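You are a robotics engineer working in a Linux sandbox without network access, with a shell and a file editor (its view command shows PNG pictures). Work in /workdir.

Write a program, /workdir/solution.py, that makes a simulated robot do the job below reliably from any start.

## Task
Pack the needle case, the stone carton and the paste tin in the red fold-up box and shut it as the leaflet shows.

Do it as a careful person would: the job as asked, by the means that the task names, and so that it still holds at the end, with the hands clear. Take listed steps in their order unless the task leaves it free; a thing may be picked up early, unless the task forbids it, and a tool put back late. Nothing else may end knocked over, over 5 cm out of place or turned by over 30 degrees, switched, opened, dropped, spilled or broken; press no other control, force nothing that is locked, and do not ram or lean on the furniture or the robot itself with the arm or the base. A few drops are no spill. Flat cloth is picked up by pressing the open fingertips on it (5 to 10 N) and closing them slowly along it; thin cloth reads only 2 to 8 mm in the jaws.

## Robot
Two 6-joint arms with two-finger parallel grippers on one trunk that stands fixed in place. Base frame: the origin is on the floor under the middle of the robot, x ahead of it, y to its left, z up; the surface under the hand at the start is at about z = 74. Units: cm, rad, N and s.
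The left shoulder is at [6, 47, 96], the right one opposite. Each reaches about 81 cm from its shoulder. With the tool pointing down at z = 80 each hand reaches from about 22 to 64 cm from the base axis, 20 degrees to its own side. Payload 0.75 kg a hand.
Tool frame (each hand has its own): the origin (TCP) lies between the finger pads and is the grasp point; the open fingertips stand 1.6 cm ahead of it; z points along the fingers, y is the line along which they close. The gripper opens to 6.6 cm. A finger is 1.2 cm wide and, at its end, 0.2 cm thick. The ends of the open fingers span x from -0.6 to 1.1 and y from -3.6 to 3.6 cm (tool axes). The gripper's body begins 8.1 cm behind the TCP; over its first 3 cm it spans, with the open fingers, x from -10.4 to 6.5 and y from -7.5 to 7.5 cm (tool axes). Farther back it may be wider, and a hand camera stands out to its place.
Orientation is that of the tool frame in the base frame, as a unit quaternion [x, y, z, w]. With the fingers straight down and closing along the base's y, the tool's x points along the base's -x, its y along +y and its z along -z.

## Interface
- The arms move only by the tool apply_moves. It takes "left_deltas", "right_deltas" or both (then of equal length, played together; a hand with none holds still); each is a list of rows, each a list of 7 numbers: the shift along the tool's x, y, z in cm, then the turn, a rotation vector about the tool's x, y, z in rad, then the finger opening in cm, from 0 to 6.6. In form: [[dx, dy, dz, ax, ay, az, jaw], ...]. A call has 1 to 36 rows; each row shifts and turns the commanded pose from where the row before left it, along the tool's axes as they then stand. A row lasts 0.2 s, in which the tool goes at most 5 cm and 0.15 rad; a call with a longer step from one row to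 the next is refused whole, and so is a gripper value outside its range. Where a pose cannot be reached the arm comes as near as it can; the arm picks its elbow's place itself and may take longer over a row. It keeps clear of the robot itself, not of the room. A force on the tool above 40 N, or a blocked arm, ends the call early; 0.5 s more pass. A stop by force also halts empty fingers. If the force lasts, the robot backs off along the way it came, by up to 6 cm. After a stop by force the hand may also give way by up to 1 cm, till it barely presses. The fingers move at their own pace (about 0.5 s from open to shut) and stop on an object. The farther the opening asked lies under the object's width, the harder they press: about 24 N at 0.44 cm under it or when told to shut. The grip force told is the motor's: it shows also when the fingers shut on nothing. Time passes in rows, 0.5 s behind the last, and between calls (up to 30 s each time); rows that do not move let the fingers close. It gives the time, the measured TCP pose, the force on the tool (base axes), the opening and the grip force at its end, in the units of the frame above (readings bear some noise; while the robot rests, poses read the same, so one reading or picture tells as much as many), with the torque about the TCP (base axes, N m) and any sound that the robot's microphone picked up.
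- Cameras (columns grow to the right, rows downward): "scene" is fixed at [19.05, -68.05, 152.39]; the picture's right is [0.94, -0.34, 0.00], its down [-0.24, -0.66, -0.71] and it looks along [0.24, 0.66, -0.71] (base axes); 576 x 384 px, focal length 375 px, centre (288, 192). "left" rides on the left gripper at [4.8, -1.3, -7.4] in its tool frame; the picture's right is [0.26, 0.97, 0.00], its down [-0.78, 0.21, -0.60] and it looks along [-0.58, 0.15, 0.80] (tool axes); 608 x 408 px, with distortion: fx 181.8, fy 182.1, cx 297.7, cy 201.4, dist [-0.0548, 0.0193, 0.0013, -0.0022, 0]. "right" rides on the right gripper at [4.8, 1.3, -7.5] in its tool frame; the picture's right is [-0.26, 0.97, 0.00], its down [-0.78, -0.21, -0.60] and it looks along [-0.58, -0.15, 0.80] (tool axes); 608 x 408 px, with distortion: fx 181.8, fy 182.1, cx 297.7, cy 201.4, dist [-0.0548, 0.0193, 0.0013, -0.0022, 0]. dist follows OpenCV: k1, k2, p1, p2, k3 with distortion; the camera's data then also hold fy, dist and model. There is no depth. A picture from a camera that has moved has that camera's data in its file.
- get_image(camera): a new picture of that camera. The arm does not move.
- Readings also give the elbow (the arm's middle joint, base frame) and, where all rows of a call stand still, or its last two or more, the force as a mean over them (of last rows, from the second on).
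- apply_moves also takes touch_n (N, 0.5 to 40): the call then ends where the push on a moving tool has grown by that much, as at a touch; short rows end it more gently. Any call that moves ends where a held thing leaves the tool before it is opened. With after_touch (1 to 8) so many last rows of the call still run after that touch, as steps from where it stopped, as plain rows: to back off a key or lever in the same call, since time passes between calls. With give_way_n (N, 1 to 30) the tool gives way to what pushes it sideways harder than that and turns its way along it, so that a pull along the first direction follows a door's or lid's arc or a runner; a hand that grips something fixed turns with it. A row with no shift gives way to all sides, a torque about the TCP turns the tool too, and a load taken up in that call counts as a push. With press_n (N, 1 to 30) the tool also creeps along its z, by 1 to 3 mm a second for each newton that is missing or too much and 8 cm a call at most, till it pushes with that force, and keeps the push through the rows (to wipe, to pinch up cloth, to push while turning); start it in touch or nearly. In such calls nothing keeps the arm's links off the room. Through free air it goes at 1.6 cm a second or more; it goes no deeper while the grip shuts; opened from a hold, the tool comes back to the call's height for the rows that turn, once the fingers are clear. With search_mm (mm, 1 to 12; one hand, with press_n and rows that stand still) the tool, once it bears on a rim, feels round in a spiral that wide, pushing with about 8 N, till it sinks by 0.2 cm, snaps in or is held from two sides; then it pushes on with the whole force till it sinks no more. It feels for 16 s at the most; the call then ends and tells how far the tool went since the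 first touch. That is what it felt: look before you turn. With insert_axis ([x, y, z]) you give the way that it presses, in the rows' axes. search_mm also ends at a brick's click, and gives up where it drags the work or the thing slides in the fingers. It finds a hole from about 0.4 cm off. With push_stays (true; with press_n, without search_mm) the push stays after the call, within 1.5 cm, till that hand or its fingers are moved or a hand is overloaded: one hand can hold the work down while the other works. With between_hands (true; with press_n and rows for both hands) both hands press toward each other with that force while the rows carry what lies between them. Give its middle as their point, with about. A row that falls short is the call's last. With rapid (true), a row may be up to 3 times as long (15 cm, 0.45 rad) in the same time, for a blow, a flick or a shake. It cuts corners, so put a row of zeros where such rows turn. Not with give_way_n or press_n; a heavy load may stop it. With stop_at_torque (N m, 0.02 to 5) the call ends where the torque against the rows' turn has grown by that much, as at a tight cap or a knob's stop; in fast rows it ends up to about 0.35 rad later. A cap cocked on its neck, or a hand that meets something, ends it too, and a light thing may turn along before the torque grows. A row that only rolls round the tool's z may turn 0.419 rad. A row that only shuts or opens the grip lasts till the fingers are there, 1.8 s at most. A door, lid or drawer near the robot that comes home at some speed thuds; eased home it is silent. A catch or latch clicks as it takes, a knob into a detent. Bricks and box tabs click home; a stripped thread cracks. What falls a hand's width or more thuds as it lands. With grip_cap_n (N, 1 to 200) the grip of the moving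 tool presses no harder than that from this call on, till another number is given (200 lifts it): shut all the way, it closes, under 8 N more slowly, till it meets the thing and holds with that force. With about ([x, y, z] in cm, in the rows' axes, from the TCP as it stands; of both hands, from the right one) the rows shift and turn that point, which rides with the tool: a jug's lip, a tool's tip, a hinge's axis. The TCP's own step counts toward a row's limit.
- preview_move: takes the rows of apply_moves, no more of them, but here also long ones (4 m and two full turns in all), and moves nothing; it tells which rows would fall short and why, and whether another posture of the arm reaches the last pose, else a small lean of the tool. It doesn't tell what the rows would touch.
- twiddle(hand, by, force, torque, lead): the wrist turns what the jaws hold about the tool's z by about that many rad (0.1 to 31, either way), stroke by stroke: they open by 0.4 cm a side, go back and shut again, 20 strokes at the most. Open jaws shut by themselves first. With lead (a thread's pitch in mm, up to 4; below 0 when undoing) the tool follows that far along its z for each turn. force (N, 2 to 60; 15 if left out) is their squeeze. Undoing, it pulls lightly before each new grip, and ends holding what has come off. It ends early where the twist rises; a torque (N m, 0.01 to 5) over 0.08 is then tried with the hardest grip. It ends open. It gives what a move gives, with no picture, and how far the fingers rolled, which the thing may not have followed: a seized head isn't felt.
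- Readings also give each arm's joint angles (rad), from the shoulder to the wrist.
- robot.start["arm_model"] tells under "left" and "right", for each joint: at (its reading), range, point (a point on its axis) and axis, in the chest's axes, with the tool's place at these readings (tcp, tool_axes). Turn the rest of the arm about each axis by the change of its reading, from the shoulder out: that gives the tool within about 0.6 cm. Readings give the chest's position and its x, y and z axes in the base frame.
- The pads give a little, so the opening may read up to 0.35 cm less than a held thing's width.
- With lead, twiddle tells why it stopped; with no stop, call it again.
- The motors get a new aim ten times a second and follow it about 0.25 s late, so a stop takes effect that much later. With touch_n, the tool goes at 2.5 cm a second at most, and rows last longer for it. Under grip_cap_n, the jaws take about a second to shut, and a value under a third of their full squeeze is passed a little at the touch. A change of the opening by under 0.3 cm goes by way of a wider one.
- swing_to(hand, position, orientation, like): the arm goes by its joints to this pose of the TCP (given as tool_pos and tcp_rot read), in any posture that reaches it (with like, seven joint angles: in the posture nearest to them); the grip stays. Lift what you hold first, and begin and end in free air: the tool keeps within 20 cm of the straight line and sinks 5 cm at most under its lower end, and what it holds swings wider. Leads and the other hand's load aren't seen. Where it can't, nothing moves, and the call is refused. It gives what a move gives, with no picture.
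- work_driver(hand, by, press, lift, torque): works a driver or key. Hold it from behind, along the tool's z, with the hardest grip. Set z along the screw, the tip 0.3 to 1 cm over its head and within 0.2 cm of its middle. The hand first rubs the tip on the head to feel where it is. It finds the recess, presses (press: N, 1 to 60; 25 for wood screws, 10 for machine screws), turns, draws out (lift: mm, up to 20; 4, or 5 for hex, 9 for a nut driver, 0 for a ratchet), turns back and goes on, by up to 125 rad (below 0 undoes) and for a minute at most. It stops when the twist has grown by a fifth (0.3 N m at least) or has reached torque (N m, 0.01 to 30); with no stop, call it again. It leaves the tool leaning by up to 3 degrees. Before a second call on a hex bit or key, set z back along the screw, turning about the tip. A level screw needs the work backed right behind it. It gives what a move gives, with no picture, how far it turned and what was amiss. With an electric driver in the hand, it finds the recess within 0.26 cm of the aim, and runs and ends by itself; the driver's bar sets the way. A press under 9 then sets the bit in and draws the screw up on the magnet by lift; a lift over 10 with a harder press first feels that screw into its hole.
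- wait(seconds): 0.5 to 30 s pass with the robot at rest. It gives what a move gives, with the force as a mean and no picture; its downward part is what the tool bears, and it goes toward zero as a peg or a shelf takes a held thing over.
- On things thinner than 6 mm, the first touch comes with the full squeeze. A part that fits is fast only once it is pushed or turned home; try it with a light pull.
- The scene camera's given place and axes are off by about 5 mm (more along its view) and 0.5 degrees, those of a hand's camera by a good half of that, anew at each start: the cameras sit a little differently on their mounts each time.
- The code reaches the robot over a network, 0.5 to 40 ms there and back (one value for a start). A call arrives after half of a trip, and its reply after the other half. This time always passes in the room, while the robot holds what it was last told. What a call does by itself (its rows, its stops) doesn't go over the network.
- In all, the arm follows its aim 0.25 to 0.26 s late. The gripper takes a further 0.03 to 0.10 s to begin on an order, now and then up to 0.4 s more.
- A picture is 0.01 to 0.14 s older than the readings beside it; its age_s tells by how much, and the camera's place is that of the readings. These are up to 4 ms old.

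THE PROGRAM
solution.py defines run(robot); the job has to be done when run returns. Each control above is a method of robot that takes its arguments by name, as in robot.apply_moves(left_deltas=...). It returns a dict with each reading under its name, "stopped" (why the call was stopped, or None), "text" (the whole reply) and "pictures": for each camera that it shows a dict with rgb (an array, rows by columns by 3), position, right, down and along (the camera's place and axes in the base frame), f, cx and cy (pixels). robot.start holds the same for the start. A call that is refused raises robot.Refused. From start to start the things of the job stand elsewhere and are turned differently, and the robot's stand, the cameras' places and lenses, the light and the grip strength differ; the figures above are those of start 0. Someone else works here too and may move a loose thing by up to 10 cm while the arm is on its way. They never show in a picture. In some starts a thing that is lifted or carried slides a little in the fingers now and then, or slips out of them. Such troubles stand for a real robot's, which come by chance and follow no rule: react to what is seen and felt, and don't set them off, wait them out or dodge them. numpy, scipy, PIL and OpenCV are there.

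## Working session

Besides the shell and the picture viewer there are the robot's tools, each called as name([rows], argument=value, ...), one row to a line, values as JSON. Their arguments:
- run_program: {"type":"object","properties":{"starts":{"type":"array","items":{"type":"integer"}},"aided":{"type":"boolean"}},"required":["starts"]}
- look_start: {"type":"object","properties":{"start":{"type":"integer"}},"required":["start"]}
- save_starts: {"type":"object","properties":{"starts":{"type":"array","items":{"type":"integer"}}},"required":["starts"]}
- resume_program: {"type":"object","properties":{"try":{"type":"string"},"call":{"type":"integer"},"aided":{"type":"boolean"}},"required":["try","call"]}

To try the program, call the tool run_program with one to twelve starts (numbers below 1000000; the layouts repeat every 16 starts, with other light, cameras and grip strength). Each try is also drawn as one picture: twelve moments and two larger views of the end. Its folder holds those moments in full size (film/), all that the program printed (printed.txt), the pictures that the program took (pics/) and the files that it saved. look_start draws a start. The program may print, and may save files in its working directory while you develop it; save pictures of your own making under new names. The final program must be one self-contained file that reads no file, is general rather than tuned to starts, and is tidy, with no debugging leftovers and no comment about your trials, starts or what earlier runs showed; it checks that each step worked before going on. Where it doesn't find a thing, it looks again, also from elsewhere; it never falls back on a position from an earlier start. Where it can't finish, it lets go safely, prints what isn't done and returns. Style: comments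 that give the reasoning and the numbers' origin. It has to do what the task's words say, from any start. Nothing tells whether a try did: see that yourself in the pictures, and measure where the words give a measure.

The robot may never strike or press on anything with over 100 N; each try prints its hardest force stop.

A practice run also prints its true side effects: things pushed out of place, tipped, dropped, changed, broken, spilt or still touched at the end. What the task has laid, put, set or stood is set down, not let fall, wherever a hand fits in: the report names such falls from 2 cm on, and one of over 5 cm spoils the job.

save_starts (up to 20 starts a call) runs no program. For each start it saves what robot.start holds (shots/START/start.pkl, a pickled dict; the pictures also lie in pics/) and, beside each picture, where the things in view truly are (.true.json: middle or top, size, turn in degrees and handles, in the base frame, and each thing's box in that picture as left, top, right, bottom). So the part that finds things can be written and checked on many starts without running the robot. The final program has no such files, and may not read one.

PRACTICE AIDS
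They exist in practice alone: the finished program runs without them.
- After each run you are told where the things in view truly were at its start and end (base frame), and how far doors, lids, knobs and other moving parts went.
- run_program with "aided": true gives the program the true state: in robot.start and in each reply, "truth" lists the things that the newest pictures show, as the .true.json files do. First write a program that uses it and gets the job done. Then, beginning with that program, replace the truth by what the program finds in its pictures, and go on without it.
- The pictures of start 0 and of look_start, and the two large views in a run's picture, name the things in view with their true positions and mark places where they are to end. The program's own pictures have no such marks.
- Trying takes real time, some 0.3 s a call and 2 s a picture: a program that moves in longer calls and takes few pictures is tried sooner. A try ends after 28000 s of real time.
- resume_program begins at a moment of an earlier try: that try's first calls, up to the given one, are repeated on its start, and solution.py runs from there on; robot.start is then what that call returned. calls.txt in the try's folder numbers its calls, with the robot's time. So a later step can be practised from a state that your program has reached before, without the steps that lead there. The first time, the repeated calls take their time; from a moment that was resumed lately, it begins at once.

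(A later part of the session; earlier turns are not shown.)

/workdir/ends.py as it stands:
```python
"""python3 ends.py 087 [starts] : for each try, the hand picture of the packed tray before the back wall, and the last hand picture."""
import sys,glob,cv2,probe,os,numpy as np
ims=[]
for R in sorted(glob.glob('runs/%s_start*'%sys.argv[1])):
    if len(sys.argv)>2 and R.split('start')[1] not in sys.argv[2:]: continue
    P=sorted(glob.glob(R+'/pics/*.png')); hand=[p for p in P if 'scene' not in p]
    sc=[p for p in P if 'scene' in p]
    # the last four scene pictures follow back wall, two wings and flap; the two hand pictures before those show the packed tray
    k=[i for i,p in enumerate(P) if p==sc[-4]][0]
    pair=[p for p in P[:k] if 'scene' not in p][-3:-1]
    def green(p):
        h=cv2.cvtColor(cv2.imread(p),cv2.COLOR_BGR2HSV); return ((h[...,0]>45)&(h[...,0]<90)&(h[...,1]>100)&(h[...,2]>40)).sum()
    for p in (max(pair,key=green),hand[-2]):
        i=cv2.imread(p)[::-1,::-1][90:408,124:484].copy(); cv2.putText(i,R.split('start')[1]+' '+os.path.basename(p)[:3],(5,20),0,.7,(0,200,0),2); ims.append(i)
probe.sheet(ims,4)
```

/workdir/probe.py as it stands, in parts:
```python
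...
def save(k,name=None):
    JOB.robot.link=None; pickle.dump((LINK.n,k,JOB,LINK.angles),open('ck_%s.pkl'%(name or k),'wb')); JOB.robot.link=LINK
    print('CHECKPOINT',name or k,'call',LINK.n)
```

```bash
cd /workdir && cat src/1_geometry.py src/2_pictures.py src/4_arms.py
```

```text
"""Fold a mailer box from its flat blank, pack three things in it and shut it.

The arms' readings are off by several degrees and card has to be met within a millimetre or two, so the program
first calibrates both arms on the blank. From then on it keeps a model of the box (its place and the angle of
every crease), fits it to new pictures after each step and repeats a step that the pictures do not bear out.
A crease springs back to about 0.6 of the widest angle that it has been at, so each is folded well past square.

Units: cm, N and s; angles are in degrees, those of the joints in rad. A pose is a 4 x 4 matrix.
"""
import re
from contextlib import suppress

import cv2
import numpy as np
from scipy.optimize import least_squares
from scipy.spatial.transform import Rotation

TABLE_Z = 74.0
AHEAD, LEFT, UP = np.eye(3)
NO_PUSH = np.zeros(3)


class Stuck(Exception):
    """Something cannot be done; the text says what."""


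# ---------------------------------------------------------------------------------------------------- geometry

def vec(*numbers):
    return np.array(numbers, float)


def unit(v):
    return np.asarray(v, float) / np.linalg.norm(v)


def sin(degrees):
    return np.sin(np.radians(degrees))


def cos(degrees):
    return np.cos(np.radians(degrees))


def tan(degrees):
    return np.tan(np.radians(degrees))


def wrapped(degrees, period=360):
    return (degrees + period / 2) % period - period / 2


def turn(rotation_vector):
    return cv2.Rodrigues(np.asarray(rotation_vector, float))[0]


def turn_vector(matrix):
    return Rotation.from_matrix(matrix).as_rotvec()


def about(axis, degrees):
    return turn(unit(axis) * np.radians(degrees))


def pose(rotation=np.eye(3), position=(0, 0, 0)):
    T = np.eye(4)
    T[:3, :3], T[:3, 3] = rotation, position
    return T


def lying(x, y, yaw):
    """Frame of a thing that lies on the table."""
    return pose(about(UP, yaw), (x, y, TABLE_Z))


def inverse(T):
    return pose(T[:3, :3].T, -T[:3, :3].T @ T[:3, 3])


def carry(T, points):
    return np.asarray(points, float) @ T[:3, :3].T + T[:3, 3]


def raised(T, height):
    return pose(T[:3, :3], T[:3, 3] + UP * height)


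def backed(T, distance):
    """The tool pose T drawn back along its fingers."""
    return T @ pose(position=(0, 0, -distance))


def nudged(T, x):
    """T shifted by x[:3] and turned by x[3:6] along its own axes."""
    return T @ pose(turn(np.radians(x[3:6])), x[:3])


def difference(A, B):
    """The six numbers that nudge A to B."""
    D = inverse(A) @ B
    return np.r_[D[:3, 3], np.degrees(turn_vector(D[:3, :3]))]


def blend(A, B, share):
    return nudged(A, share * difference(A, B))


def gap(A, B):
    """Distance and angle (rad) between two poses."""
    cosine = (np.trace(A[:3, :3].T @ B[:3, :3]) - 1) / 2
    return np.linalg.norm(A[:3, 3] - B[:3, 3]), np.arccos(np.clip(cosine, -1, 1))


def between(rows, steps):
    """The rows after the first, each reached in so many even steps."""
    rows = np.array(rows, float)
    return [a + (b - a) * k / steps for a, b in zip(rows, rows[1:]) for k in range(1, steps + 1)]


def tool_axes(along, jaw):
    """Rotation with z along the fingers and y as near to `jaw` as it can be."""
    z = unit(along)
    x = unit(np.cross(jaw, z))
    return np.column_stack([x, np.cross(z, x), z])
# ---------------------------------------------------------------------------------------------------- pictures

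class Picture:
    """One picture, freed of lens distortion; `place` is the camera's pose in the base frame."""

    def __init__(self, data, place=None):
        u, _, vt = np.linalg.svd(np.column_stack([data["right"], data["down"], data["along"]]))
        self.place = pose(u @ vt, data["position"]) if place is None else place
        self.focal = vec(data["f"], data.get("fy", data["f"]))
        self.centre = vec(data["cx"], data["cy"]) - 0.5
        rgb = np.ascontiguousarray(data["rgb"])
        self.data = data  # dev
        if "dist" in data:
            lens = np.array([[self.focal[0], 0, self.centre[0]], [0, self.focal[1], self.centre[1]], [0, 0, 1]])
            rgb = cv2.undistort(rgb, lens, np.asarray(data["dist"], float))
        self.size = vec(rgb.shape[1], rgb.shape[0])
        self.rgb = cv2.GaussianBlur(rgb.astype(np.float32), (0, 0), 0.6)
        # All measures are ratios to the table's brightness, so exposure drops out. `red` is 1 on card, `light`
        # is 1 on the table, and both are 0 on the black robot.
        r, g, b = cv2.split(self.rgb)
        white = np.percentile(g, 90)
        self.red = np.clip(((r - np.maximum(g, b)) / (r + 0.12 * white) - 0.16) / 0.18, 0, 1)
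        self.light = np.clip((g / white - 0.22) / 0.15, 0, 1) * (1 - self.red)
        self.green = g / white
        self.shade = np.log(r + 0.1 * white)

    def pixels(self, points):
        """Pixels of points that are given in the camera's frame."""
        return points[..., :2] / np.maximum(points[..., 2:], 1e-3) * self.focal + self.centre

    def project(self, points):
        return self.pixels(carry(inverse(self.place), points))

    def rays(self, pixels):
        """Directions in the camera's frame, one unit deep."""
        return np.column_stack([(pixels - self.centre) / self.focal, np.ones(len(pixels))])

    def on_level(self, pixels, z):
        """Where the pixels' rays come down to the height z; very far off for rays that do not."""
        rays = self.rays(pixels) @ self.place[:3, :3].T
        return self.place[:3, 3] + rays * ((z - self.place[2, 3]) / np.minimum(rays[:, 2], -1e-3))[:, None]

    def inside(self, pixels):
        return np.all((pixels > 3) & (pixels < self.size - 4), axis=-1)

    def from_above(self, image):
        """`image` as a map of the table."""
        return sample(image, self.project(MAP))


def sample(image, pixels):
    pixels = np.clip(pixels, -9, 9999).astype(np.float32)
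    return cv2.remap(image, pixels[..., 0], pixels[..., 1], cv2.INTER_LINEAR)


# Maps of the table have a cell every half centimetre, with rows along x and columns along y.
CELL = 0.5
MAP = np.stack(np.meshgrid(np.arange(0, 90, CELL), np.arange(-70, 70, CELL), [TABLE_Z], indexing="ij"), -1)[:, :, 0]


def footprint(outlines, margin=0.0):
    """Map of the cells that lie in the outlines (base frame) or within `margin` of them."""
    clear = np.ones(MAP.shape[:2], np.uint8)
    for outline in outlines:
        cells = (np.asarray(outline)[:, :2] - MAP[0, 0, :2]) / CELL
        cv2.fillPoly(clear, [np.round(cells[:, ::-1] * 8).astype(np.int32)], 0, shift=3)
    return cv2.distanceTransform(clear, cv2.DIST_L2, 5) * CELL <= margin
# ---------------------------------------------------------------------------------------------------- the arms

OPEN = 6.6
TIP = vec(0.38, 0.0, 1.6)       # middle of the fingertips' end, in the tool frame
TIP_HALF = 0.52                 # half the width of that end
# The gripper as balls (x, y, z, radius) in the tool frame: its bar, the bracket behind, the camera and the wrist.
BODY = np.array([(0, y, -9.8, 2.4) for y in (-5.2, -2.6, 0, 2.6, 5.2)]
                + [(-7.8, 0, -11.0, 3.4), (4.8, 0, -8.3, 2.4), (0, 0, -14, 3.5), (0, 0, -20, 4)])
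PLATFORM_X, PLATFORM_Z = 17.8, 83.5     # front edge of the plate that the arms stand on
LEAFLET_LEAN = 28


def with_tip(R, point, finger=0, jaw=0.0):
    """Tool pose with the end of one finger's pad (+1 or -1; 0 for the middle between them) at `point`."""
    return pose(R, point - R @ (TIP + vec(0, finger * jaw / 2, 0)))


class Kinematics:
    """Closed-form model of an arm; lengths and ranges are those of robot.start["arm_model"]."""
    UPPER, CRANK, FORE, HAND = 30.59, 0.1959, 30.0, 19.98
    LOW = vec(-3.054, -1.815, 0.035, -3.054, -1.832, -3.054)
    HIGH = vec(3.054, 1.2217, 3.106, 3.054, 2.199, 3.054)

    def __init__(self, side):
        self.sense = -side      # the left arm's roll joints count the other way round
        self.shoulder = vec(6.0, 47.0 * side, 96.0)

    def links(self, q):
        """The tool's pose, each joint's axis and a point on it."""
        s = self.sense
        R1 = turn(UP * s * q[0])
        elbow = self.shoulder + self.UPPER * (R1 @ turn(LEFT * (q[1] + self.CRANK)))[:, 2]
        R3 = R1 @ turn(LEFT * (q[1] + q[2]))
        wrist = elbow + self.FORE * R3[:, 2]
        R4 = R3 @ turn(UP * s * q[3])
        R6 = R4 @ turn(LEFT * q[4]) @ turn(UP * s * q[5])
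        axes = np.array([s * UP, R1[:, 1], R1[:, 1], s * R3[:, 2], R4[:, 1], s * R6[:, 2]])
        points = np.array([self.shoulder, self.shoulder, elbow, wrist, wrist, wrist])
        return pose(R6, wrist + self.HAND * R6[:, 2]), axes, points

    def forward(self, q):
        return self.links(q)[0]

    def solve(self, T):
        """Joint angles for the tool pose T, with the elbow up; None if the arm is too short."""
        w = T[:3, 3] - self.HAND * T[:3, 2] - self.shoulder
        if np.linalg.norm(w) >= self.UPPER + self.FORE:
            return None
        bend = np.arccos((w @ w - self.UPPER ** 2 - self.FORE ** 2) / (2 * self.UPPER * self.FORE))
        lean = (np.arctan2(np.hypot(w[0], w[1]), w[2])
                - np.arctan2(self.FORE * np.sin(bend), self.UPPER + self.FORE * np.cos(bend)))
        s, heading = self.sense, np.arctan2(w[1], w[0])
        M = (turn(UP * heading) @ turn(LEFT * (lean + bend))).T @ T[:3, :3]
        return vec(s * heading, lean - self.CRANK, bend + self.CRANK, s * np.arctan2(M[1, 2], M[0, 2]),
                   np.arccos(np.clip(M[2, 2], -1, 1)), s * np.arctan2(M[2, 1], -M[2, 0]))


class Arm:
    """One arm. `goal` and `actual` are true tool poses; `aim` is the pose that the motors are told.

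    The joints are springs with friction. So the aim leads the goal by what the friction takes, and a force is
    made by letting it lead by the joint torques over the stiffness. Both were measured on this type of arm.
    """
    STIFFNESS = vec(250, 250, 300, 70, 80, 20)      # N m per rad

    def __init__(self, name, side, readings):
        self.name, self.side, self.kin = name, side, Kinematics(side)
        # True joint angles are the readings plus `offsets`. The camera's nominal mount is that of the data sheet.
        self.offsets = np.zeros(6)
        axes = [[0.26 * side, 0.966, 0], [-0.776, 0.208 * side, -0.595], [-0.575, 0.154 * side, 0.804]]
        u, _, vt = np.linalg.svd(np.transpose(axes))
        self.mount = pose(u @ vt, (4.83, -1.29 * side, -7.44))
        self.jaw = OPEN
        self.leaflet_x = np.inf
        self.passed = []
        self.read(readings)
        self.start_from_readings()

    def read(self, readings):
        self.joints = np.delete(readings[self.name + "_joint angles"], 2)      # the third reading is no joint
        self.width = readings[self.name + "_grip_width"]

    def start_from_readings(self):
        self.goal, self.heading, self.push = self.actual, np.zeros(6), NO_PUSH
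        self.lead = self.friction(self.joints)
        self.aim = self.kin.forward(self.joints + self.lead)
        self.aim_known = False

    @property
    def actual(self):
        return self.kin.forward(self.joints + self.offsets)

    def motor_joints(self, T):
        q = self.kin.solve(T)
        if q is None:
            raise Stuck(f"the {self.name} hand does not reach {np.round(T[:3, 3], 1)}")
        return q - self.offsets

    def reaches(self, *poses, margin=0.1):
        """Whether all joints stay `margin` rad from their ends, and from a straight elbow or wrist, at the poses."""
        for T in poses:
            if self.kin.solve(T) is None:
                return False
            q = self.motor_joints(T)
            if min(*(q - self.kin.LOW), *(self.kin.HIGH - q), q[2] - self.kin.CRANK - 0.12, q[4] - 0.03) < margin:
                return False
        return True

    def has_room(self, T):
        """Whether the gripper clears the leaflet and the platform, the latter by the motors' reckoning too."""
        (x, y, z), r = carry(T, BODY[:, :3]).T, BODY[:, 3]
        before_leaflet = (self.leaflet_x - x) * cos(LEAFLET_LEAN) + (z - TABLE_Z) * sin(LEAFLET_LEAN)
        if np.any((before_leaflet < r + 0.3) & (abs(y) < 24 + r)) or self.kin.solve(T) is None:
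            return False
        x = np.minimum(x, carry(self.kin.forward(self.motor_joints(T)), BODY[:, :3])[:, 0])
        return not np.any((x - r < PLATFORM_X + 1.1) & (z - r < PLATFORM_Z))

    def hull(self, T):
        """Centres and radii of balls that cover the gripper, the fingers and the forearm."""
        fingers = [(0, s * (self.jaw / 2 + y), z, r)
                   for s in (1, -1) for y, z, r in ((0.4, 0.9, 0.7), (1.0, -1.5, 1.5), (1.5, -4.5, 2.2))]
        balls = np.vstack([BODY, fingers])
        elbow, wrist = self.kin.links(self.motor_joints(T) + self.offsets)[2][2:4]
        return np.vstack([carry(T, balls[:, :3]), between([wrist, elbow], 5)]), np.r_[balls[:, 3], [3.4] * 5]

    def parked(self):
        """High at the arm's own end of the table, out of the way and looking toward the middle."""
        return pose(tool_axes(-UP, vec(0.6 * self.side, 1, 0)), (34, 38 * self.side, 100))

    def path(self, A, B, shares):
        """Poses on the way from A to B that is straight in joint space but never lower than the lower end."""
        a, b, floor = self.motor_joints(A), self.motor_joints(B), min(A[2, 3], B[2, 3])
        poses = [self.kin.forward(a + (b - a) * share + self.offsets) for share in shares]
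        lifted = [raised(T, max(0, floor - T[2, 3])) for T in poses]
        return [high if self.kin.solve(high) is not None else T for T, high in zip(poses, lifted)]

    def friction(self, q):
        """By how much each joint's aim has to lead for it to go on as it is heading. Sag grows with the reach."""
        r = np.linalg.norm((self.kin.links(q)[2][3] - self.kin.shoulder)[:2])
        rising = vec(0.22, 0.0, 0.15, 0.3, 0.5, 0.35)
        falling = vec(-0.3, -0.4 - 0.047 * r, -0.4 - 0.012 * r, -0.25, -0.2, -0.4)
        return np.radians((rising + falling) / 2 + self.heading * (rising - falling) / 2)

    def rows(self, points):
        """Rows for apply_moves that take the tool through [(pose, opening, push), ...]."""
        rows, joints = [], [self.motor_joints(T) for T in [self.goal] + [point[0] for point in points]]
        self.passed = []
        for (T, jaw, push), before, q in zip(points, joints, joints[1:]):
            tool, axes, anchors = self.kin.links(q)
            give = np.cross(axes, tool[:3, 3] - anchors) / 100 / self.STIFFNESS[:, None]      # rad per N
            # A joint's heading (-1 to 1) swings over within 0.1 degree of travel.
            for travel in (q - before, give @ (push - self.push)):
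                self.heading = np.clip(self.heading + travel / np.radians(0.1), -1, 1)
            self.lead = self.lead + np.clip(self.friction(q) + give @ push - self.lead, -0.03, 0.03)
            aim = self.kin.forward(np.clip(q + self.lead, self.kin.LOW + 0.003, self.kin.HIGH - 0.003))
            # A row may be 5 cm and 0.15 rad long.
            distance, angle = gap(self.aim, aim)
            step = difference(self.aim, aim) * min(1.0, 4.9 / (distance + 1e-9), 0.148 / (angle + 1e-9))
            rows.append([float(v) for v in (*step[:3], *np.radians(step[3:]), np.clip(jaw, 0, OPEN))])
            self.aim, self.goal, self.jaw, self.push = nudged(self.aim, step), T, jaw, push
            self.passed.append((self.aim, self.goal, self.jaw, self.push, self.lead, self.heading))
        return rows

    def end_at(self, row):
        """Take it that the last rows were played only up to this one, counted from 1."""
        self.aim, self.goal, self.jaw, self.push, self.lead, self.heading = self.passed[:row][-1]
        self.aim_known = False


class Robot:
    def __init__(self, link):
        self.link = link
        self.arms = Arm("left", 1, link.start), Arm("right", -1, link.start)
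        self.scene_place = None
        self.clicked = False

    def other(self, arm):
        return self.arms[arm is self.arms[0]]

    def note(self, reply):
        for arm in self.arms:
            arm.read(reply)
        self.clicked |= bool(re.search(r"heard:.*click", reply["text"]))
        return reply

    def picture(self, arm=None):
        """A new picture from the arm's camera, or from the fixed one."""
        name, place = (arm.name, arm.actual @ arm.mount) if arm else ("scene", self.scene_place)
        return Picture(self.link.get_image(camera=name)["pictures"][name], place)

    def wait(self, seconds):
        self.note(self.link.wait(seconds=seconds))

    def swing(self, arm, T):
        """Go to T by an absolute command, after which the motors' aim is known exactly."""
        q = arm.motor_joints(T)
        aim = arm.kin.forward(q)
        self.note(self.link.swing_to(hand=arm.name, position=aim[:3, 3].tolist(), like=np.insert(q, 2, 0).tolist(),
                                     orientation=Rotation.from_matrix(aim[:3, :3]).as_quat().tolist()))
        arm.aim, arm.goal, arm.lead, arm.heading, arm.push = aim, T, np.zeros(6), np.zeros(6), NO_PUSH
        arm.aim_known = True

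    def follow(self, paths, speed=8.0, go_on=True):
        """Play {arm: [pose or (pose, opening) or (pose, opening, push), ...]} at `speed` cm/s.

        Tells whether the paths were played to their ends. Card that slides in the jaws is reported as a thing
        that left the tool; with `go_on` the paths are taken up again after that.
        """
        fine, last = {arm: [] for arm in paths}, {arm: (arm.goal, arm.jaw, arm.push) for arm in paths}
        for points in zip(*paths.values()):
            points = [p if isinstance(p, tuple) else (p,) for p in points]
            points = {arm: p + last[arm][len(p):] for arm, p in zip(paths, points)}
            n = 1
            for arm in paths:
                (A, _, f), (B, _, g) = last[arm], points[arm]
                distance, angle = gap(A, B)
                n = max(n, distance / (0.2 * speed), angle / min(0.11, 0.02 * speed), np.linalg.norm(g - f) / 4)
            n = int(np.ceil(n - 1e-6))
            for arm in paths:
                (A, _, f), (B, jaw, g) = last[arm], points[arm]
                fine[arm] += [(blend(A, B, s), jaw, f + s * (g - f)) for s in np.arange(1, n + 1) / n]
            last = points
        for arm in paths:
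            for T, _, _ in fine[arm]:
                arm.motor_joints(T)     # a pose out of reach is found before anything moves
        done, count, mishaps = 0, len(next(iter(fine.values()))), 0
        while done < count:
            rows = {arm.name + "_deltas": arm.rows(fine[arm][done:done + 36]) for arm in paths}
            reply = self.note(self.link.apply_moves(**rows))
            short = re.search(r"out of reach.*?row (\d+)", reply["text"])
            if reply["stopped"]:
                # A stop resets the commands of both arms, so a hand that holds the box down has to press anew.
                pressing = {a: [(a.goal, a.jaw, a.push)] for a in self.arms if a not in paths and a.push.any()}
                for arm in self.arms:
                    arm.start_from_readings()
                if pressing:
                    self.follow(pressing)
                row = re.search(r"row (\d+).*left the tool", reply["stopped"])
                if not (go_on and row):
                    return False
                done = min(done + int(row.group(1)), count - 1)
            elif short:
                # A row that falls short ends the call, a little way off its aim.
                for arm in paths:
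                    arm.end_at(int(short.group(1)))
                done += int(short.group(1))
            else:
                done += 36
                continue
            mishaps += 1
            if mishaps > 3:
                return False
        return True

    def move(self, arm, *points, **how):
        return self.follow({arm: points}, **how)

    def clearance(self, A, B):
        """The least distance between the arms on their way from A to B, each of them {arm: pose}."""
        ways = ([arm.hull(T) for T in arm.path(A[arm], B[arm], np.linspace(0, 1, 16))] for arm in self.arms)
        return min(np.min(np.linalg.norm(P[:, None] - Q, axis=2) - r[:, None] - s) for (P, r), (Q, s) in zip(*ways))

    def travel(self, goals):
        """Go through free air to {arm: pose}. Where the arms would meet, they first draw back toward their ends."""
        now = {arm: arm.goal for arm in self.arms}
        then = {**now, **goals}
        free = [arm for arm in self.arms if arm in goals or arm.goal[2, 3] > TABLE_Z + 8 and not arm.push.any()]
        # They keep 1.5 cm apart, except on leaving or taking up places that are closer than that.
        wanted = [min(1.5, self.clearance(now, now) - 0.3), 1.5,
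                  min(1.5, self.clearance(then, then) - 0.3) if len(free) == len(goals) else 1.5]
        plans = [(self.clearance(now, then) - 1.5, [now, then])]
        for share in (0.1, 0.22, 0.45, 0.9):
            def drawn_back(poses):
                return {arm: arm.path(T, arm.parked(), [share])[0] if arm in free else T for arm, T in poses.items()}

            if plans[-1][0] < 0:
                stops = [now, drawn_back(now), drawn_back(then), {**drawn_back(now), **goals}]
                plans.append((min(self.clearance(A, B) - w for A, B, w in zip(stops, stops[1:], wanted)), stops))
        stops = max(plans, key=lambda plan: plan[0])[1]
        dev.say("   travel", np.round([c for c, _ in plans], 1), np.round(wanted, 1)) if min(plans[-1][0], min(wanted)) < 0 else None  # dev
        paths, even = {arm: [] for arm in (free if len(stops) > 2 else goals)}, np.linspace(0, 1, 30)
        for A, B in zip(stops, stops[1:]):
            # Rows are spaced so that the faster hand goes 3.2 cm or 0.1 rad in each.
            cost = np.max([[np.max(np.divide(gap(S, T), (3.2, 0.1))) for S, T in zip(poses, poses[1:])]
                           for poses in (arm.path(A[arm], B[arm], even) for arm in paths)], axis=0)
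            total = np.r_[0, np.cumsum(cost + 1e-6)]
            shares = np.interp(np.linspace(0, total[-1], int(total[-1]) + 2)[1:], total, even)
            for arm in paths:
                paths[arm] += arm.path(A[arm], B[arm], shares)
        if not self.follow(paths, speed=18):
            raise Stuck("a hand met something on its way")
        for arm in goals:
            if not arm.aim_known and arm.goal[2, 3] > TABLE_Z + 7:
                with suppress(self.link.Refused):
                    self.swing(arm, arm.goal)

    def lift(self, arms, height):
        """Take the push off and rise; gently at first, so that the card is not flicked."""
        self.follow({arm: [(arm.goal, arm.jaw, NO_PUSH)] + [raised(arm.goal, h) for h in (0.7, 1.5, height)]
                     for arm in arms})

    def lower_to(self, arm, T, start):
        """From `start` cm above T, lower the hand till the readings show it at T's height: moves end up to 0.5 off."""
        for _ in range(5):
            miss = arm.actual[2, 3] - T[2, 3]
            if miss < 0.05 or start < -1:
                break
            start -= max(0.8 * miss, 0.08)
            self.move(arm, raised(T, start), speed=2)
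```

```bash
cd /workdir && sed -n 1,260p src/7_folds.py
```

```text
# ---------------------------------------------------------------------------------------------------- working card
# Angles, forces and waiting times here are empirical values for this card. Waiting at the widest angle lets a
# crease set, so that it springs back less.

class Stance:
    """A hand at the crease frame C: jaws across the crease, camera toward the shoulder.

    The hand is tilted along the crease by the first of `tilts` with which it reaches all `spots` (x, z).
    """

    def __init__(self, arm, C, spots=(), lean=6, tilts=(0,)):
        self.arm, self.C, self.out, self.lean = arm, C, C[:3, 0], lean
        self.outer = 1 if np.cross(self.out, -UP) @ (arm.kin.shoulder - C[:3, 3]) > 0 else -1
        self.away = np.sign(C[:3, 1] @ (C[:3, 3] - arm.kin.shoulder))
        for self.tilt in tilts:
            if arm.reaches(*(self.at(*spot) for spot in spots)):
                break

    def at(self, x, z, lean=None, jaw=OPEN, finger=1):
        """Pose with the lowest corner of the outer (or inner, -1) finger's pad at (x, z), the hand leaning outward."""
        R = tool_axes(vec(0, self.away * sin(self.tilt), -cos(self.tilt)), AHEAD * self.outer)
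        R = self.C[:3, :3] @ about(LEFT, self.lean if lean is None else lean) @ R
        return with_tip(R, carry(self.C, (x, 0, z)) + UP * TIP_HALF * abs(R[2, 0]), self.outer * finger, jaw)

    def tip(self):
        """Where that corner of the outer finger is by the readings, in the frame C."""
        T = inverse(self.C) @ self.arm.actual
        return carry(T, TIP + vec(0, self.outer * self.arm.width / 2, 0)) - UP * TIP_HALF * abs(T[2, 0])

    def radial(self, angle):
        return self.out * cos(angle) + UP * sin(angle)


def lean_at(arm, point):
    """How far the hand leans out over an edge: enough to keep the inner finger off the card, less if room is scarce."""
    return float(np.interp(min(point[0] - 24, arm.leaflet_x - 2 - point[0]), [0, 1], [4, 6]))


def pressing_pose(arm, point, tilt):
    """Shut fingers on flat card; the hand is tilted back toward its own end and leans off what stands near."""
    away = -LEFT * arm.side
    R = tool_axes(away * tan(tilt) - UP, np.cross(UP, away))
    poses = [with_tip(about(LEFT, lean * np.sign(36 - point[0])) @ R, point + UP * (CARD + TIP_HALF * sin(tilt)))
             for lean in range(20)]
    return next(filter(arm.has_room, poses), poses[0])


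def least_tilt(arm, points, tilt):
    """The least tilt, from the given one on, with which the hand presses at all the points and rises from them."""
    while tilt < 42 and not arm.reaches(*(raised(pressing_pose(arm, p, tilt), h) for p in points for h in (0, 12))):
        tilt += 4
    return tilt


def press(robot, poses, force, against=NO_PUSH):
    """Press down at {arm: pose}; `against` is a sideways force that meets what the other hand will do."""
    for arm in poses:
        arm.jaw = 0.0
    robot.travel({arm: raised(T, 9) for arm, T in poses.items()})
    robot.follow({arm: [raised(T, 1), raised(T, 0.55), raised(T, 0.15), (raised(T, 0.15), 0.0, -UP * force),
                        (raised(T, 0.15), 0.0, against - UP * force)] for arm, T in poses.items()})


def hold_down(robot, arm, point, force=20, against=NO_PUSH, tilt=32):
    """Pin the card to the table. The tilt leaves room for the other hand."""
    press(robot, {arm: pressing_pose(arm, point, least_tilt(arm, [point], tilt))}, force, against)


def drag(robot, box, shift, hands):
    """Slide the box by (x, y, yaw) with a fingertip at each of {arm: y}; the pads grip better than the table."""
    paths, ends = {}, {}
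    for arm, y in hands.items():
        # A hand works best 32 to 45 cm out, so it may press up to 6 cm off the box's middle line.
        aside = np.clip(np.clip(box.at(0, y)[0], 32, 45) - box.at(0, y)[0], -6, 6) * np.sign(box.way(1, 0)[0])
        points = [carry(lying(*box.place + share * shift), (aside, y, 0)) for share in np.linspace(0, 1, 11)]
        tilt, way = least_tilt(arm, points[::5], 10), points[-1] - points[0]
        heading = way / max(np.linalg.norm(way), 0.8)
        paths[arm] = [(raised(pressing_pose(arm, p, tilt), 0.15), 0.0, 5 * heading - 14 * UP) for p in points]
        ends[arm] = way + 0.35 * heading        # the play in the joints, which the readings do not show
    press(robot, {arm: raised(path[0][0], -0.15) for arm, path in paths.items()}, 14)
    ends = np.array([carry(arm.actual, TIP) + way for arm, way in ends.items()])
    robot.follow(paths, speed=5)
    line = unit((ends[0] - ends[1]) * [1, 1, 0])
    for _ in range(3):
        short = (ends - [carry(arm.actual, TIP) for arm in hands]) * [1, 1, 0]
        short -= np.outer((short - short.mean(axis=0)) @ line, line)       # the card between the hands is rigid
        if np.abs(short).max() < 0.25:
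            break
        robot.follow({arm: [pose(position=np.clip(s, -1, 1)) @ arm.goal] for arm, s in zip(hands, short)}, speed=3)
    box.place = box.place + shift
    robot.lift(hands, 10)


def heave(robot, arm, C, reach, angle):
    """Swing flat card about the line C by its edge, `reach` away.

    No finger gets under card that lies flat. But a pad that pushes on the edge, against the hand that holds the
    card down, carries it up by friction.
    """
    spots = [(reach + 1, 0), (reach + 1, 7), (reach * cos(angle), reach * sin(angle) + 3)]
    s = Stance(arm, C, spots, lean_at(arm, carry(C, (reach, 0, 0))), (16, 24, 32, 40))
    arm.jaw, beside = OPEN, s.at(reach + 0.8, 0)
    robot.travel({arm: raised(beside, 8)})
    robot.move(arm, raised(beside, 2.6), raised(beside, 2), raised(beside, 1.5))
    dev.tip(s, "above")  # dev
    x = reach + 0.8 + 0.8 * (reach + 0.8 - s.tip()[0])     # moves end up to 0.5 cm off
    robot.move(arm, s.at(x, 1.3), s.at(x, 0.8), s.at(x, 0.1), (s.at(x, 0), OPEN, -5 * UP), speed=3)
    dev.tip(s, "low")  # dev
    dev.visual(s)  # dev
    # The jaws move more finely than the arm, so they bring the pad along the table to the edge.
    floor, jaw = s.tip()[2], float(np.clip(OPEN - 2 * (s.tip()[0] - reach + 0.4), 3.2, 5.6))
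    robot.move(arm, *[(s.at(x - (OPEN - w) / 2, floor, jaw=w), w, -4 * UP) for w in np.linspace(OPEN, jaw, 4)[1:]])
    dev.tip(s, "edge")  # dev
    # The fingertip has to stay on the table till the push is full, for the pad overlaps the edge by 0.2 cm at best.
    T = s.at(reach, floor, jaw=jaw)
    robot.move(arm, (T, jaw, -5 * s.out - 5 * UP), (T, jaw, -12 * s.out - 8 * UP), speed=3)
    dev.tip(s, "down")  # dev
    dev.visual(s)  # dev

    def at(a):
        return s.at(reach * cos(a), reach * sin(a) + floor, jaw=jaw)

    arc = [(at(a), jaw, min(1.5, a / 8) * s.radial(a + 90) - np.interp(a, [0, 20], [12, 15]) * s.radial(a))
           for a in np.linspace(0, angle, 13)]
    robot.move(arm, *arc, speed=7)
    robot.wait(2)
    dev.tip(s, "top", snap=True)  # dev
    T = at(0.45 * angle)
    robot.move(arm, *[(A, jaw, force / 2) for A, _, force in arc[-2:5:-1]], (T, jaw, NO_PUSH), (T, OPEN), raised(T, 3))


def on_panel(angle, r):
    """The point (x, z) of a panel's outside that is r from its crease, in the crease's frame."""
    return r * cos(angle) + CARD / 2 * sin(angle), r * sin(angle) + CARD / 2 * (1 - cos(angle))


def sweep_side(robot, arm, C, first, final=158):
    """Fold a side that already stands `first` degrees off the table over to `final`, and press it there."""
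    x, z = on_panel(first, SIDE)
    spots = [(SIDE + 1, 0), (0, SIDE), (SIDE * cos(final), 2)]
    s = Stance(arm, C, spots, lean_at(arm, carry(C, (x, 0, 0))), (30, 38))
    depth = min(z - 0.15, 1.2)      # how far down the pad reaches past the edge
    arm.jaw = OPEN
    robot.travel({arm: s.at(x + 0.8, 8)})
    robot.move(arm, s.at(x + 0.8, z - depth + 1.3))
    T = s.at(x, z - depth)
    robot.move(arm, s.at(x + 0.7, z - depth), T, (T, OPEN, -5.4 * s.out), speed=3)
    dev.tip(s, "edge")  # dev
    way = []
    for a in np.linspace(first, final, 22)[1:]:
        # Up to square the edge rides on the pad, held by friction; beyond it the fingertip bears on the panel.
        d, (x, z) = np.interp(a, [45, 85], [depth, 1.2]), on_panel(a, SIDE)
        x, z = (x - d * sin(s.lean), z - d) if a < 85 else (x - d * cos(a), z - d * sin(a))
        push = 5 * s.radial(a + 90) - np.interp(a, [30, 70], [7.2, 0]) * s.radial(a)
        push *= np.interp(a, [first, first + 12, 120, 150], [0.7, 1, 1, 1.6])
        jaw = float(np.interp(a, [50, 100], [OPEN, 3.2]))       # keeps the inner finger off the other hand
        way.append((s.at(x, z, jaw=jaw), jaw, push))
    robot.move(arm, *way, speed=5)
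    robot.wait(10)
    dev.tip(s, "over", snap=True)  # dev
    robot.move(arm, *[(T, jaw, NO_PUSH) for T, jaw, _ in way[:9:-2]], (s.at(2.5, 7), OPEN), s.at(2.5, 9))


def twist_ear(robot, arm, box, name, final, seconds):
    """Straddle an ear from above and twist it in about its upright crease."""
    s, end, side = (1 if name.endswith("+") else -1), (-1 if name.startswith("front") else 1), "side" + name[-1]

    def at(angle, tilt, sense):
        # The wrist's range does not allow the hand to line up with an ear that is bent outward.
        T, lined_up = (box.panel(name, {side: 90, name: a}) for a in (angle, max(angle, 0)))
        edge, inward = carry(T, (13.8 * s, end * (EAR_Y + 3.3), CARD / 2)), lined_up[:3, 2]
        # Tilt toward the shoulder gains reach, but across the ear it would bend the side wall at first.
        home = unit((arm.kin.shoulder - edge) * [1, 1, 0])
        home -= inward * max(home @ inward, -np.interp(angle, [40, 80], [0, 0.7]))
        R = tool_axes(-s * T[:3, 0] - home * tan(tilt), sense * inward)
        return with_tip(R, edge + R[:, 2] * 1.5)

    # Of the two ways round, the one with the long bracket pointing away from the other hand is tried first.
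    senses = sorted((1, -1), key=lambda sense: at(70, 0, sense)[:3, 0] @ box.way(0, end))
    choices = [(tilt, sense) for tilt in (0, 8, 14, 20, 26) for sense in senses]
    how = next((how for how in choices if arm.reaches(
        raised(at(box.angles[name], *how), 5), *(at(a, *how) for a in np.linspace(box.angles[name], final, 16)))), None)
    if not how:
        raise Stuck(f"the {arm.name} hand does not reach the {name[:-1]}")
    arm.jaw = 5.5
    robot.travel({arm: raised(at(box.angles[name], *how), 5)})
    look(robot, box, [arm], {side: box.angles[side], name: box.angles[name]})
    first, rest = box.angles[name], 0.56 * final
    T = at(first, *how)
    # The jaws stay wider than the card, so that it can slide in them; the fingers are 2 cm wide where they meet it.
    way = [(at(a, *how), (0.45 if a < 45 else 0.85) + 2 * tan(max(-a, 0))) for a in np.linspace(first, final, 15)]
    robot.move(arm, raised(T, 3), T, way[0], T, T, *way, speed=7)
    robot.wait(seconds)
    dev.snap(name, arm)  # dev
    T = at(rest, *how)
    robot.move(arm, *[at(a, *how) for a in np.linspace(final, rest, 6)], (T, 2.5), raised(T, 5))
    box.angles[name] = rest


def squeeze_ear(robot, arm, box, name):
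    """With one finger outside the side wall, push the ear on with the other and press it to the wall."""
    s, end, side = (1 if name.endswith("+") else -1), (-1 if name.startswith("front") else 1), "side" + name[-1]
    wall, away = box.panel(side, {side: 90}), box.way(0, -end)
    R = tool_axes(away * tan(16) - s * wall[:3, 0], np.cross(UP, away))

    def at(y, jaw, clear=CARD / 2, up=0.0):
        return raised(with_tip(R, carry(wall, (11.5 * s, end * (EAR_Y + y), jaw / 2 - clear))), up), jaw

    arm.jaw = 5.3
    robot.travel({arm: at(5, 5.3, 1.4, 5)[0]})
    robot.move(arm, at(5, 5.3, 1.4), at(-3, 5.3, 1.4), *[at(-3, jaw) for jaw in np.linspace(4, 2, 4)], speed=7)
    robot.wait(8)
    dev.snap(name, arm)  # dev
    robot.move(arm, at(-3, 4.0), at(-3, 5.3, 1.4), at(1, 5.3, 1.4), at(1, 5.3, 1.4, 5.5))
    box.angles[name] = 92


def nudge_side(robot, arm, box, name):
    """Push a side wall that has sagged a little past square."""
    s = Stance(arm, box.crease(name, -5), [(3, 3.5), (2.2, 9)], 0, (0, 10, 20, 30))
    above, beside, pushed = (s.at(x, z, jaw=4.5) for x, z in ((2.2, 9), (2.2, 3.6), (-0.1, 3.6)))
    arm.jaw = 4.5
    robot.travel({arm: above})
    robot.move(arm, beside, pushed, pushed, pushed, beside, above, speed=7)
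    box.angles[name] = 85


def check_pinch(arm, panel):
    """Shut on this card, the jaws read about 0.2 cm."""
    if arm.width < 0.08:
        raise Stuck(f"the {arm.name} hand missed the {panel}")


class Hem:
    """A hand that holds the free end of a row of panels. A shape gives the angles of the row's creases."""
    DEPTH = 2.0     # how far the fingers reach in over the edge

    def __init__(self, arm, box, row):
        self.arm, self.box, self.row = arm, box, row
        self.stance = Stance(arm, box.crease(row[0]))

    def at(self, shape, jaw=None, back=0.0):
        """Pose and opening with the edge on the outer finger's pad."""
        T = inverse(self.stance.C) @ self.box.panel(self.row[-1], dict(zip(self.row, shape)))
        x, _, z = carry(T, ROW_ENDS[self.row])
        # Near the table the hand cannot lie as flat as the card, and the jaws stay open by what that takes.
        slope = max(np.interp(z, [2, 10], [45, 25]), sum(shape))
        if jaw is None:
            jaw = CARD + self.DEPTH * tan(slope - sum(shape)) if slope > sum(shape) + 3 else 0.0
        x, z = x - self.DEPTH * cos(slope), max(z - self.DEPTH * sin(slope), 0.2)
        return self.stance.at(x + back, z, 90 - slope, max(jaw, CARD)), jaw

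    def way(self, *stops, push=NO_PUSH):
        steps = between(stops, 8)
        return [(*self.at(shape), push * (k + 1) / len(steps)) for k, shape in enumerate(steps)]

    def shape(self):
        return [self.box.angles[name] for name in self.row]

    def scoop(self, robot):
```

```bash
cd /workdir && python3 ends.py 089 216 217 218 219 220 221 223; ls runs | tail -20; ls shots
```

```text
086_start113
086_start32
087_start208
087_start209
087_start210
087_start211
087_start212
087_start213
087_start214
087_start215
088_start209
089_start216
089_start217
089_start218
089_start219
089_start220
089_start221
089_start222
089_start223
090_start222
0
1
10
11
12
13
14
15
2
3
4
5
6
7
8
9
```

View /workdir/v/a.png

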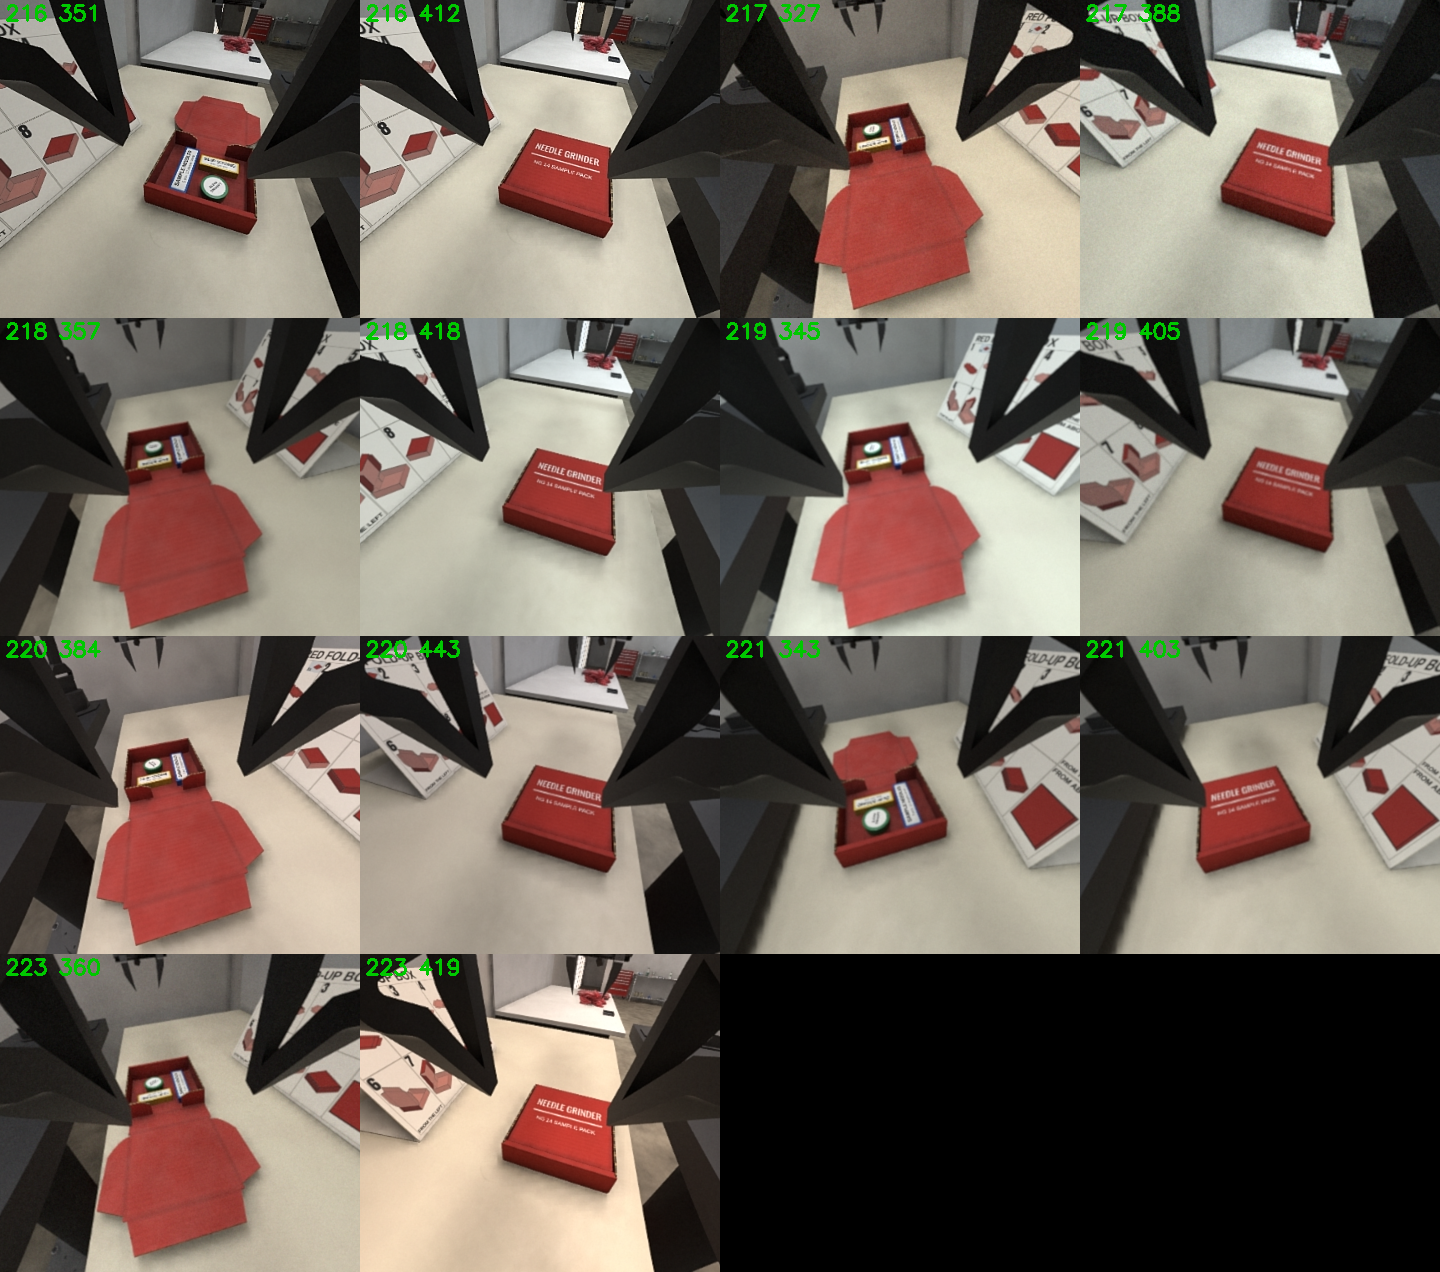

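```bash
cd /workdir && ls shots/14 shots/14/pics; python3 -c "
from PIL import Image
import glob
ims=[]
for n in (2,5,13,14):
    f=glob.glob(f'shots/{n}/pics/*scene.png')[0]
    ims.append(Image.open(f).convert('RGB'))
W,H=ims[0].size
o=Image.new('RGB',(2*W,2*H))
for i,im in enumerate(ims): o.paste(im,((i%2)*W,(i//2)*H))
o=o.resize((int(2*W*1.4),int(2*H*1.4)),Image.LANCZOS)
o.save('v/b.png')
"
```

```text
shots/14:
pics
start.pkl

shots/14/pics:
000_left.json
000_left.png
000_left.true.json
000_right.json
000_right.png
000_right.true.json
000_scene.json
000_scene.png
000_scene.true.json
```

View /workdir/v/b.png

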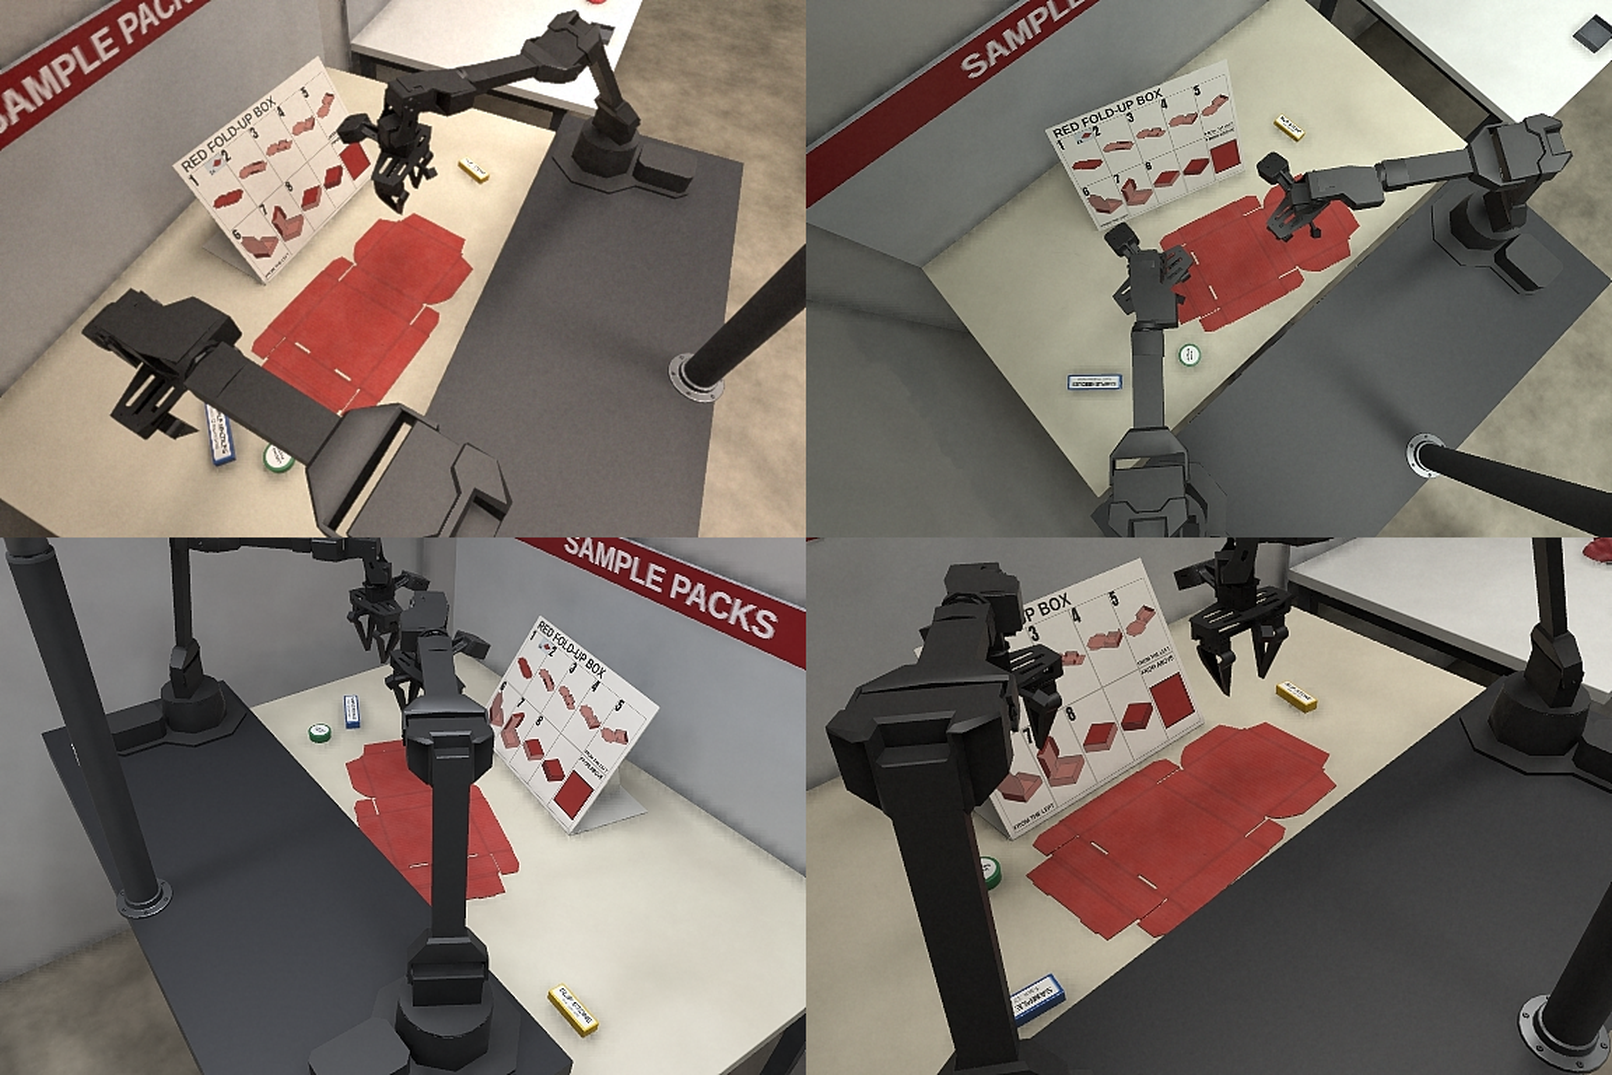

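```bash
cd /workdir && grep -rhi "leaflet" runs/*/printed.txt runs/*/*.txt 2>/dev/null | sort | uniq | head -20; ls runs/090_start222 runs/089_start222 | head -60; grep -h "foot" runs/*/log.txt | head -40
```

```text
runs/089_start222:
calls.txt
film
film.png
pics
printed.txt
solution.py

runs/090_start222:
calls.txt
ck_1.pkl
ck_2.pkl
film
film.png
fit_075.jpg
fit_075.pkl
fit_089.jpg
fit_089.pkl
fit_096.jpg
fit_096.pkl
fit_112.jpg
fit_112.pkl
fit_130.jpg
fit_130.pkl
fit_148.jpg
fit_148.pkl
fit_156.jpg
fit_156.pkl
fit_173.jpg
fit_173.pkl
log.pkl
log.txt
pics
printed.txt
snap_085.jpg
snap_108.jpg
snap_126.jpg
snap_144.jpg
snap_169.jpg
solution.py
   foot 54.0
   foot 55.0
   foot 57.0
   foot 53.0
   foot 57.0
   foot 53.0
   foot 61.0
   foot 68.0
   foot 66.5
   foot 53.5
   foot 57.5
   foot 64.5
   foot 66.5
   foot 58.0
   foot 62.5
   foot 58.0
   foot 61.0
   foot 64.5
   foot 67.0
   foot 65.5
   foot 57.0
   foot 53.0
   foot 54.0
   foot 54.0
   foot 66.5
   foot 67.0
   foot 62.5
   foot 67.5
   foot 67.5
   foot 61.0
   foot 64.5
   foot 67.0
   foot 67.0
   foot 57.0
   foot 67.5
   foot 64.5
   foot 57.5
   foot 59.5
   foot 55.5
   foot 62.5
```

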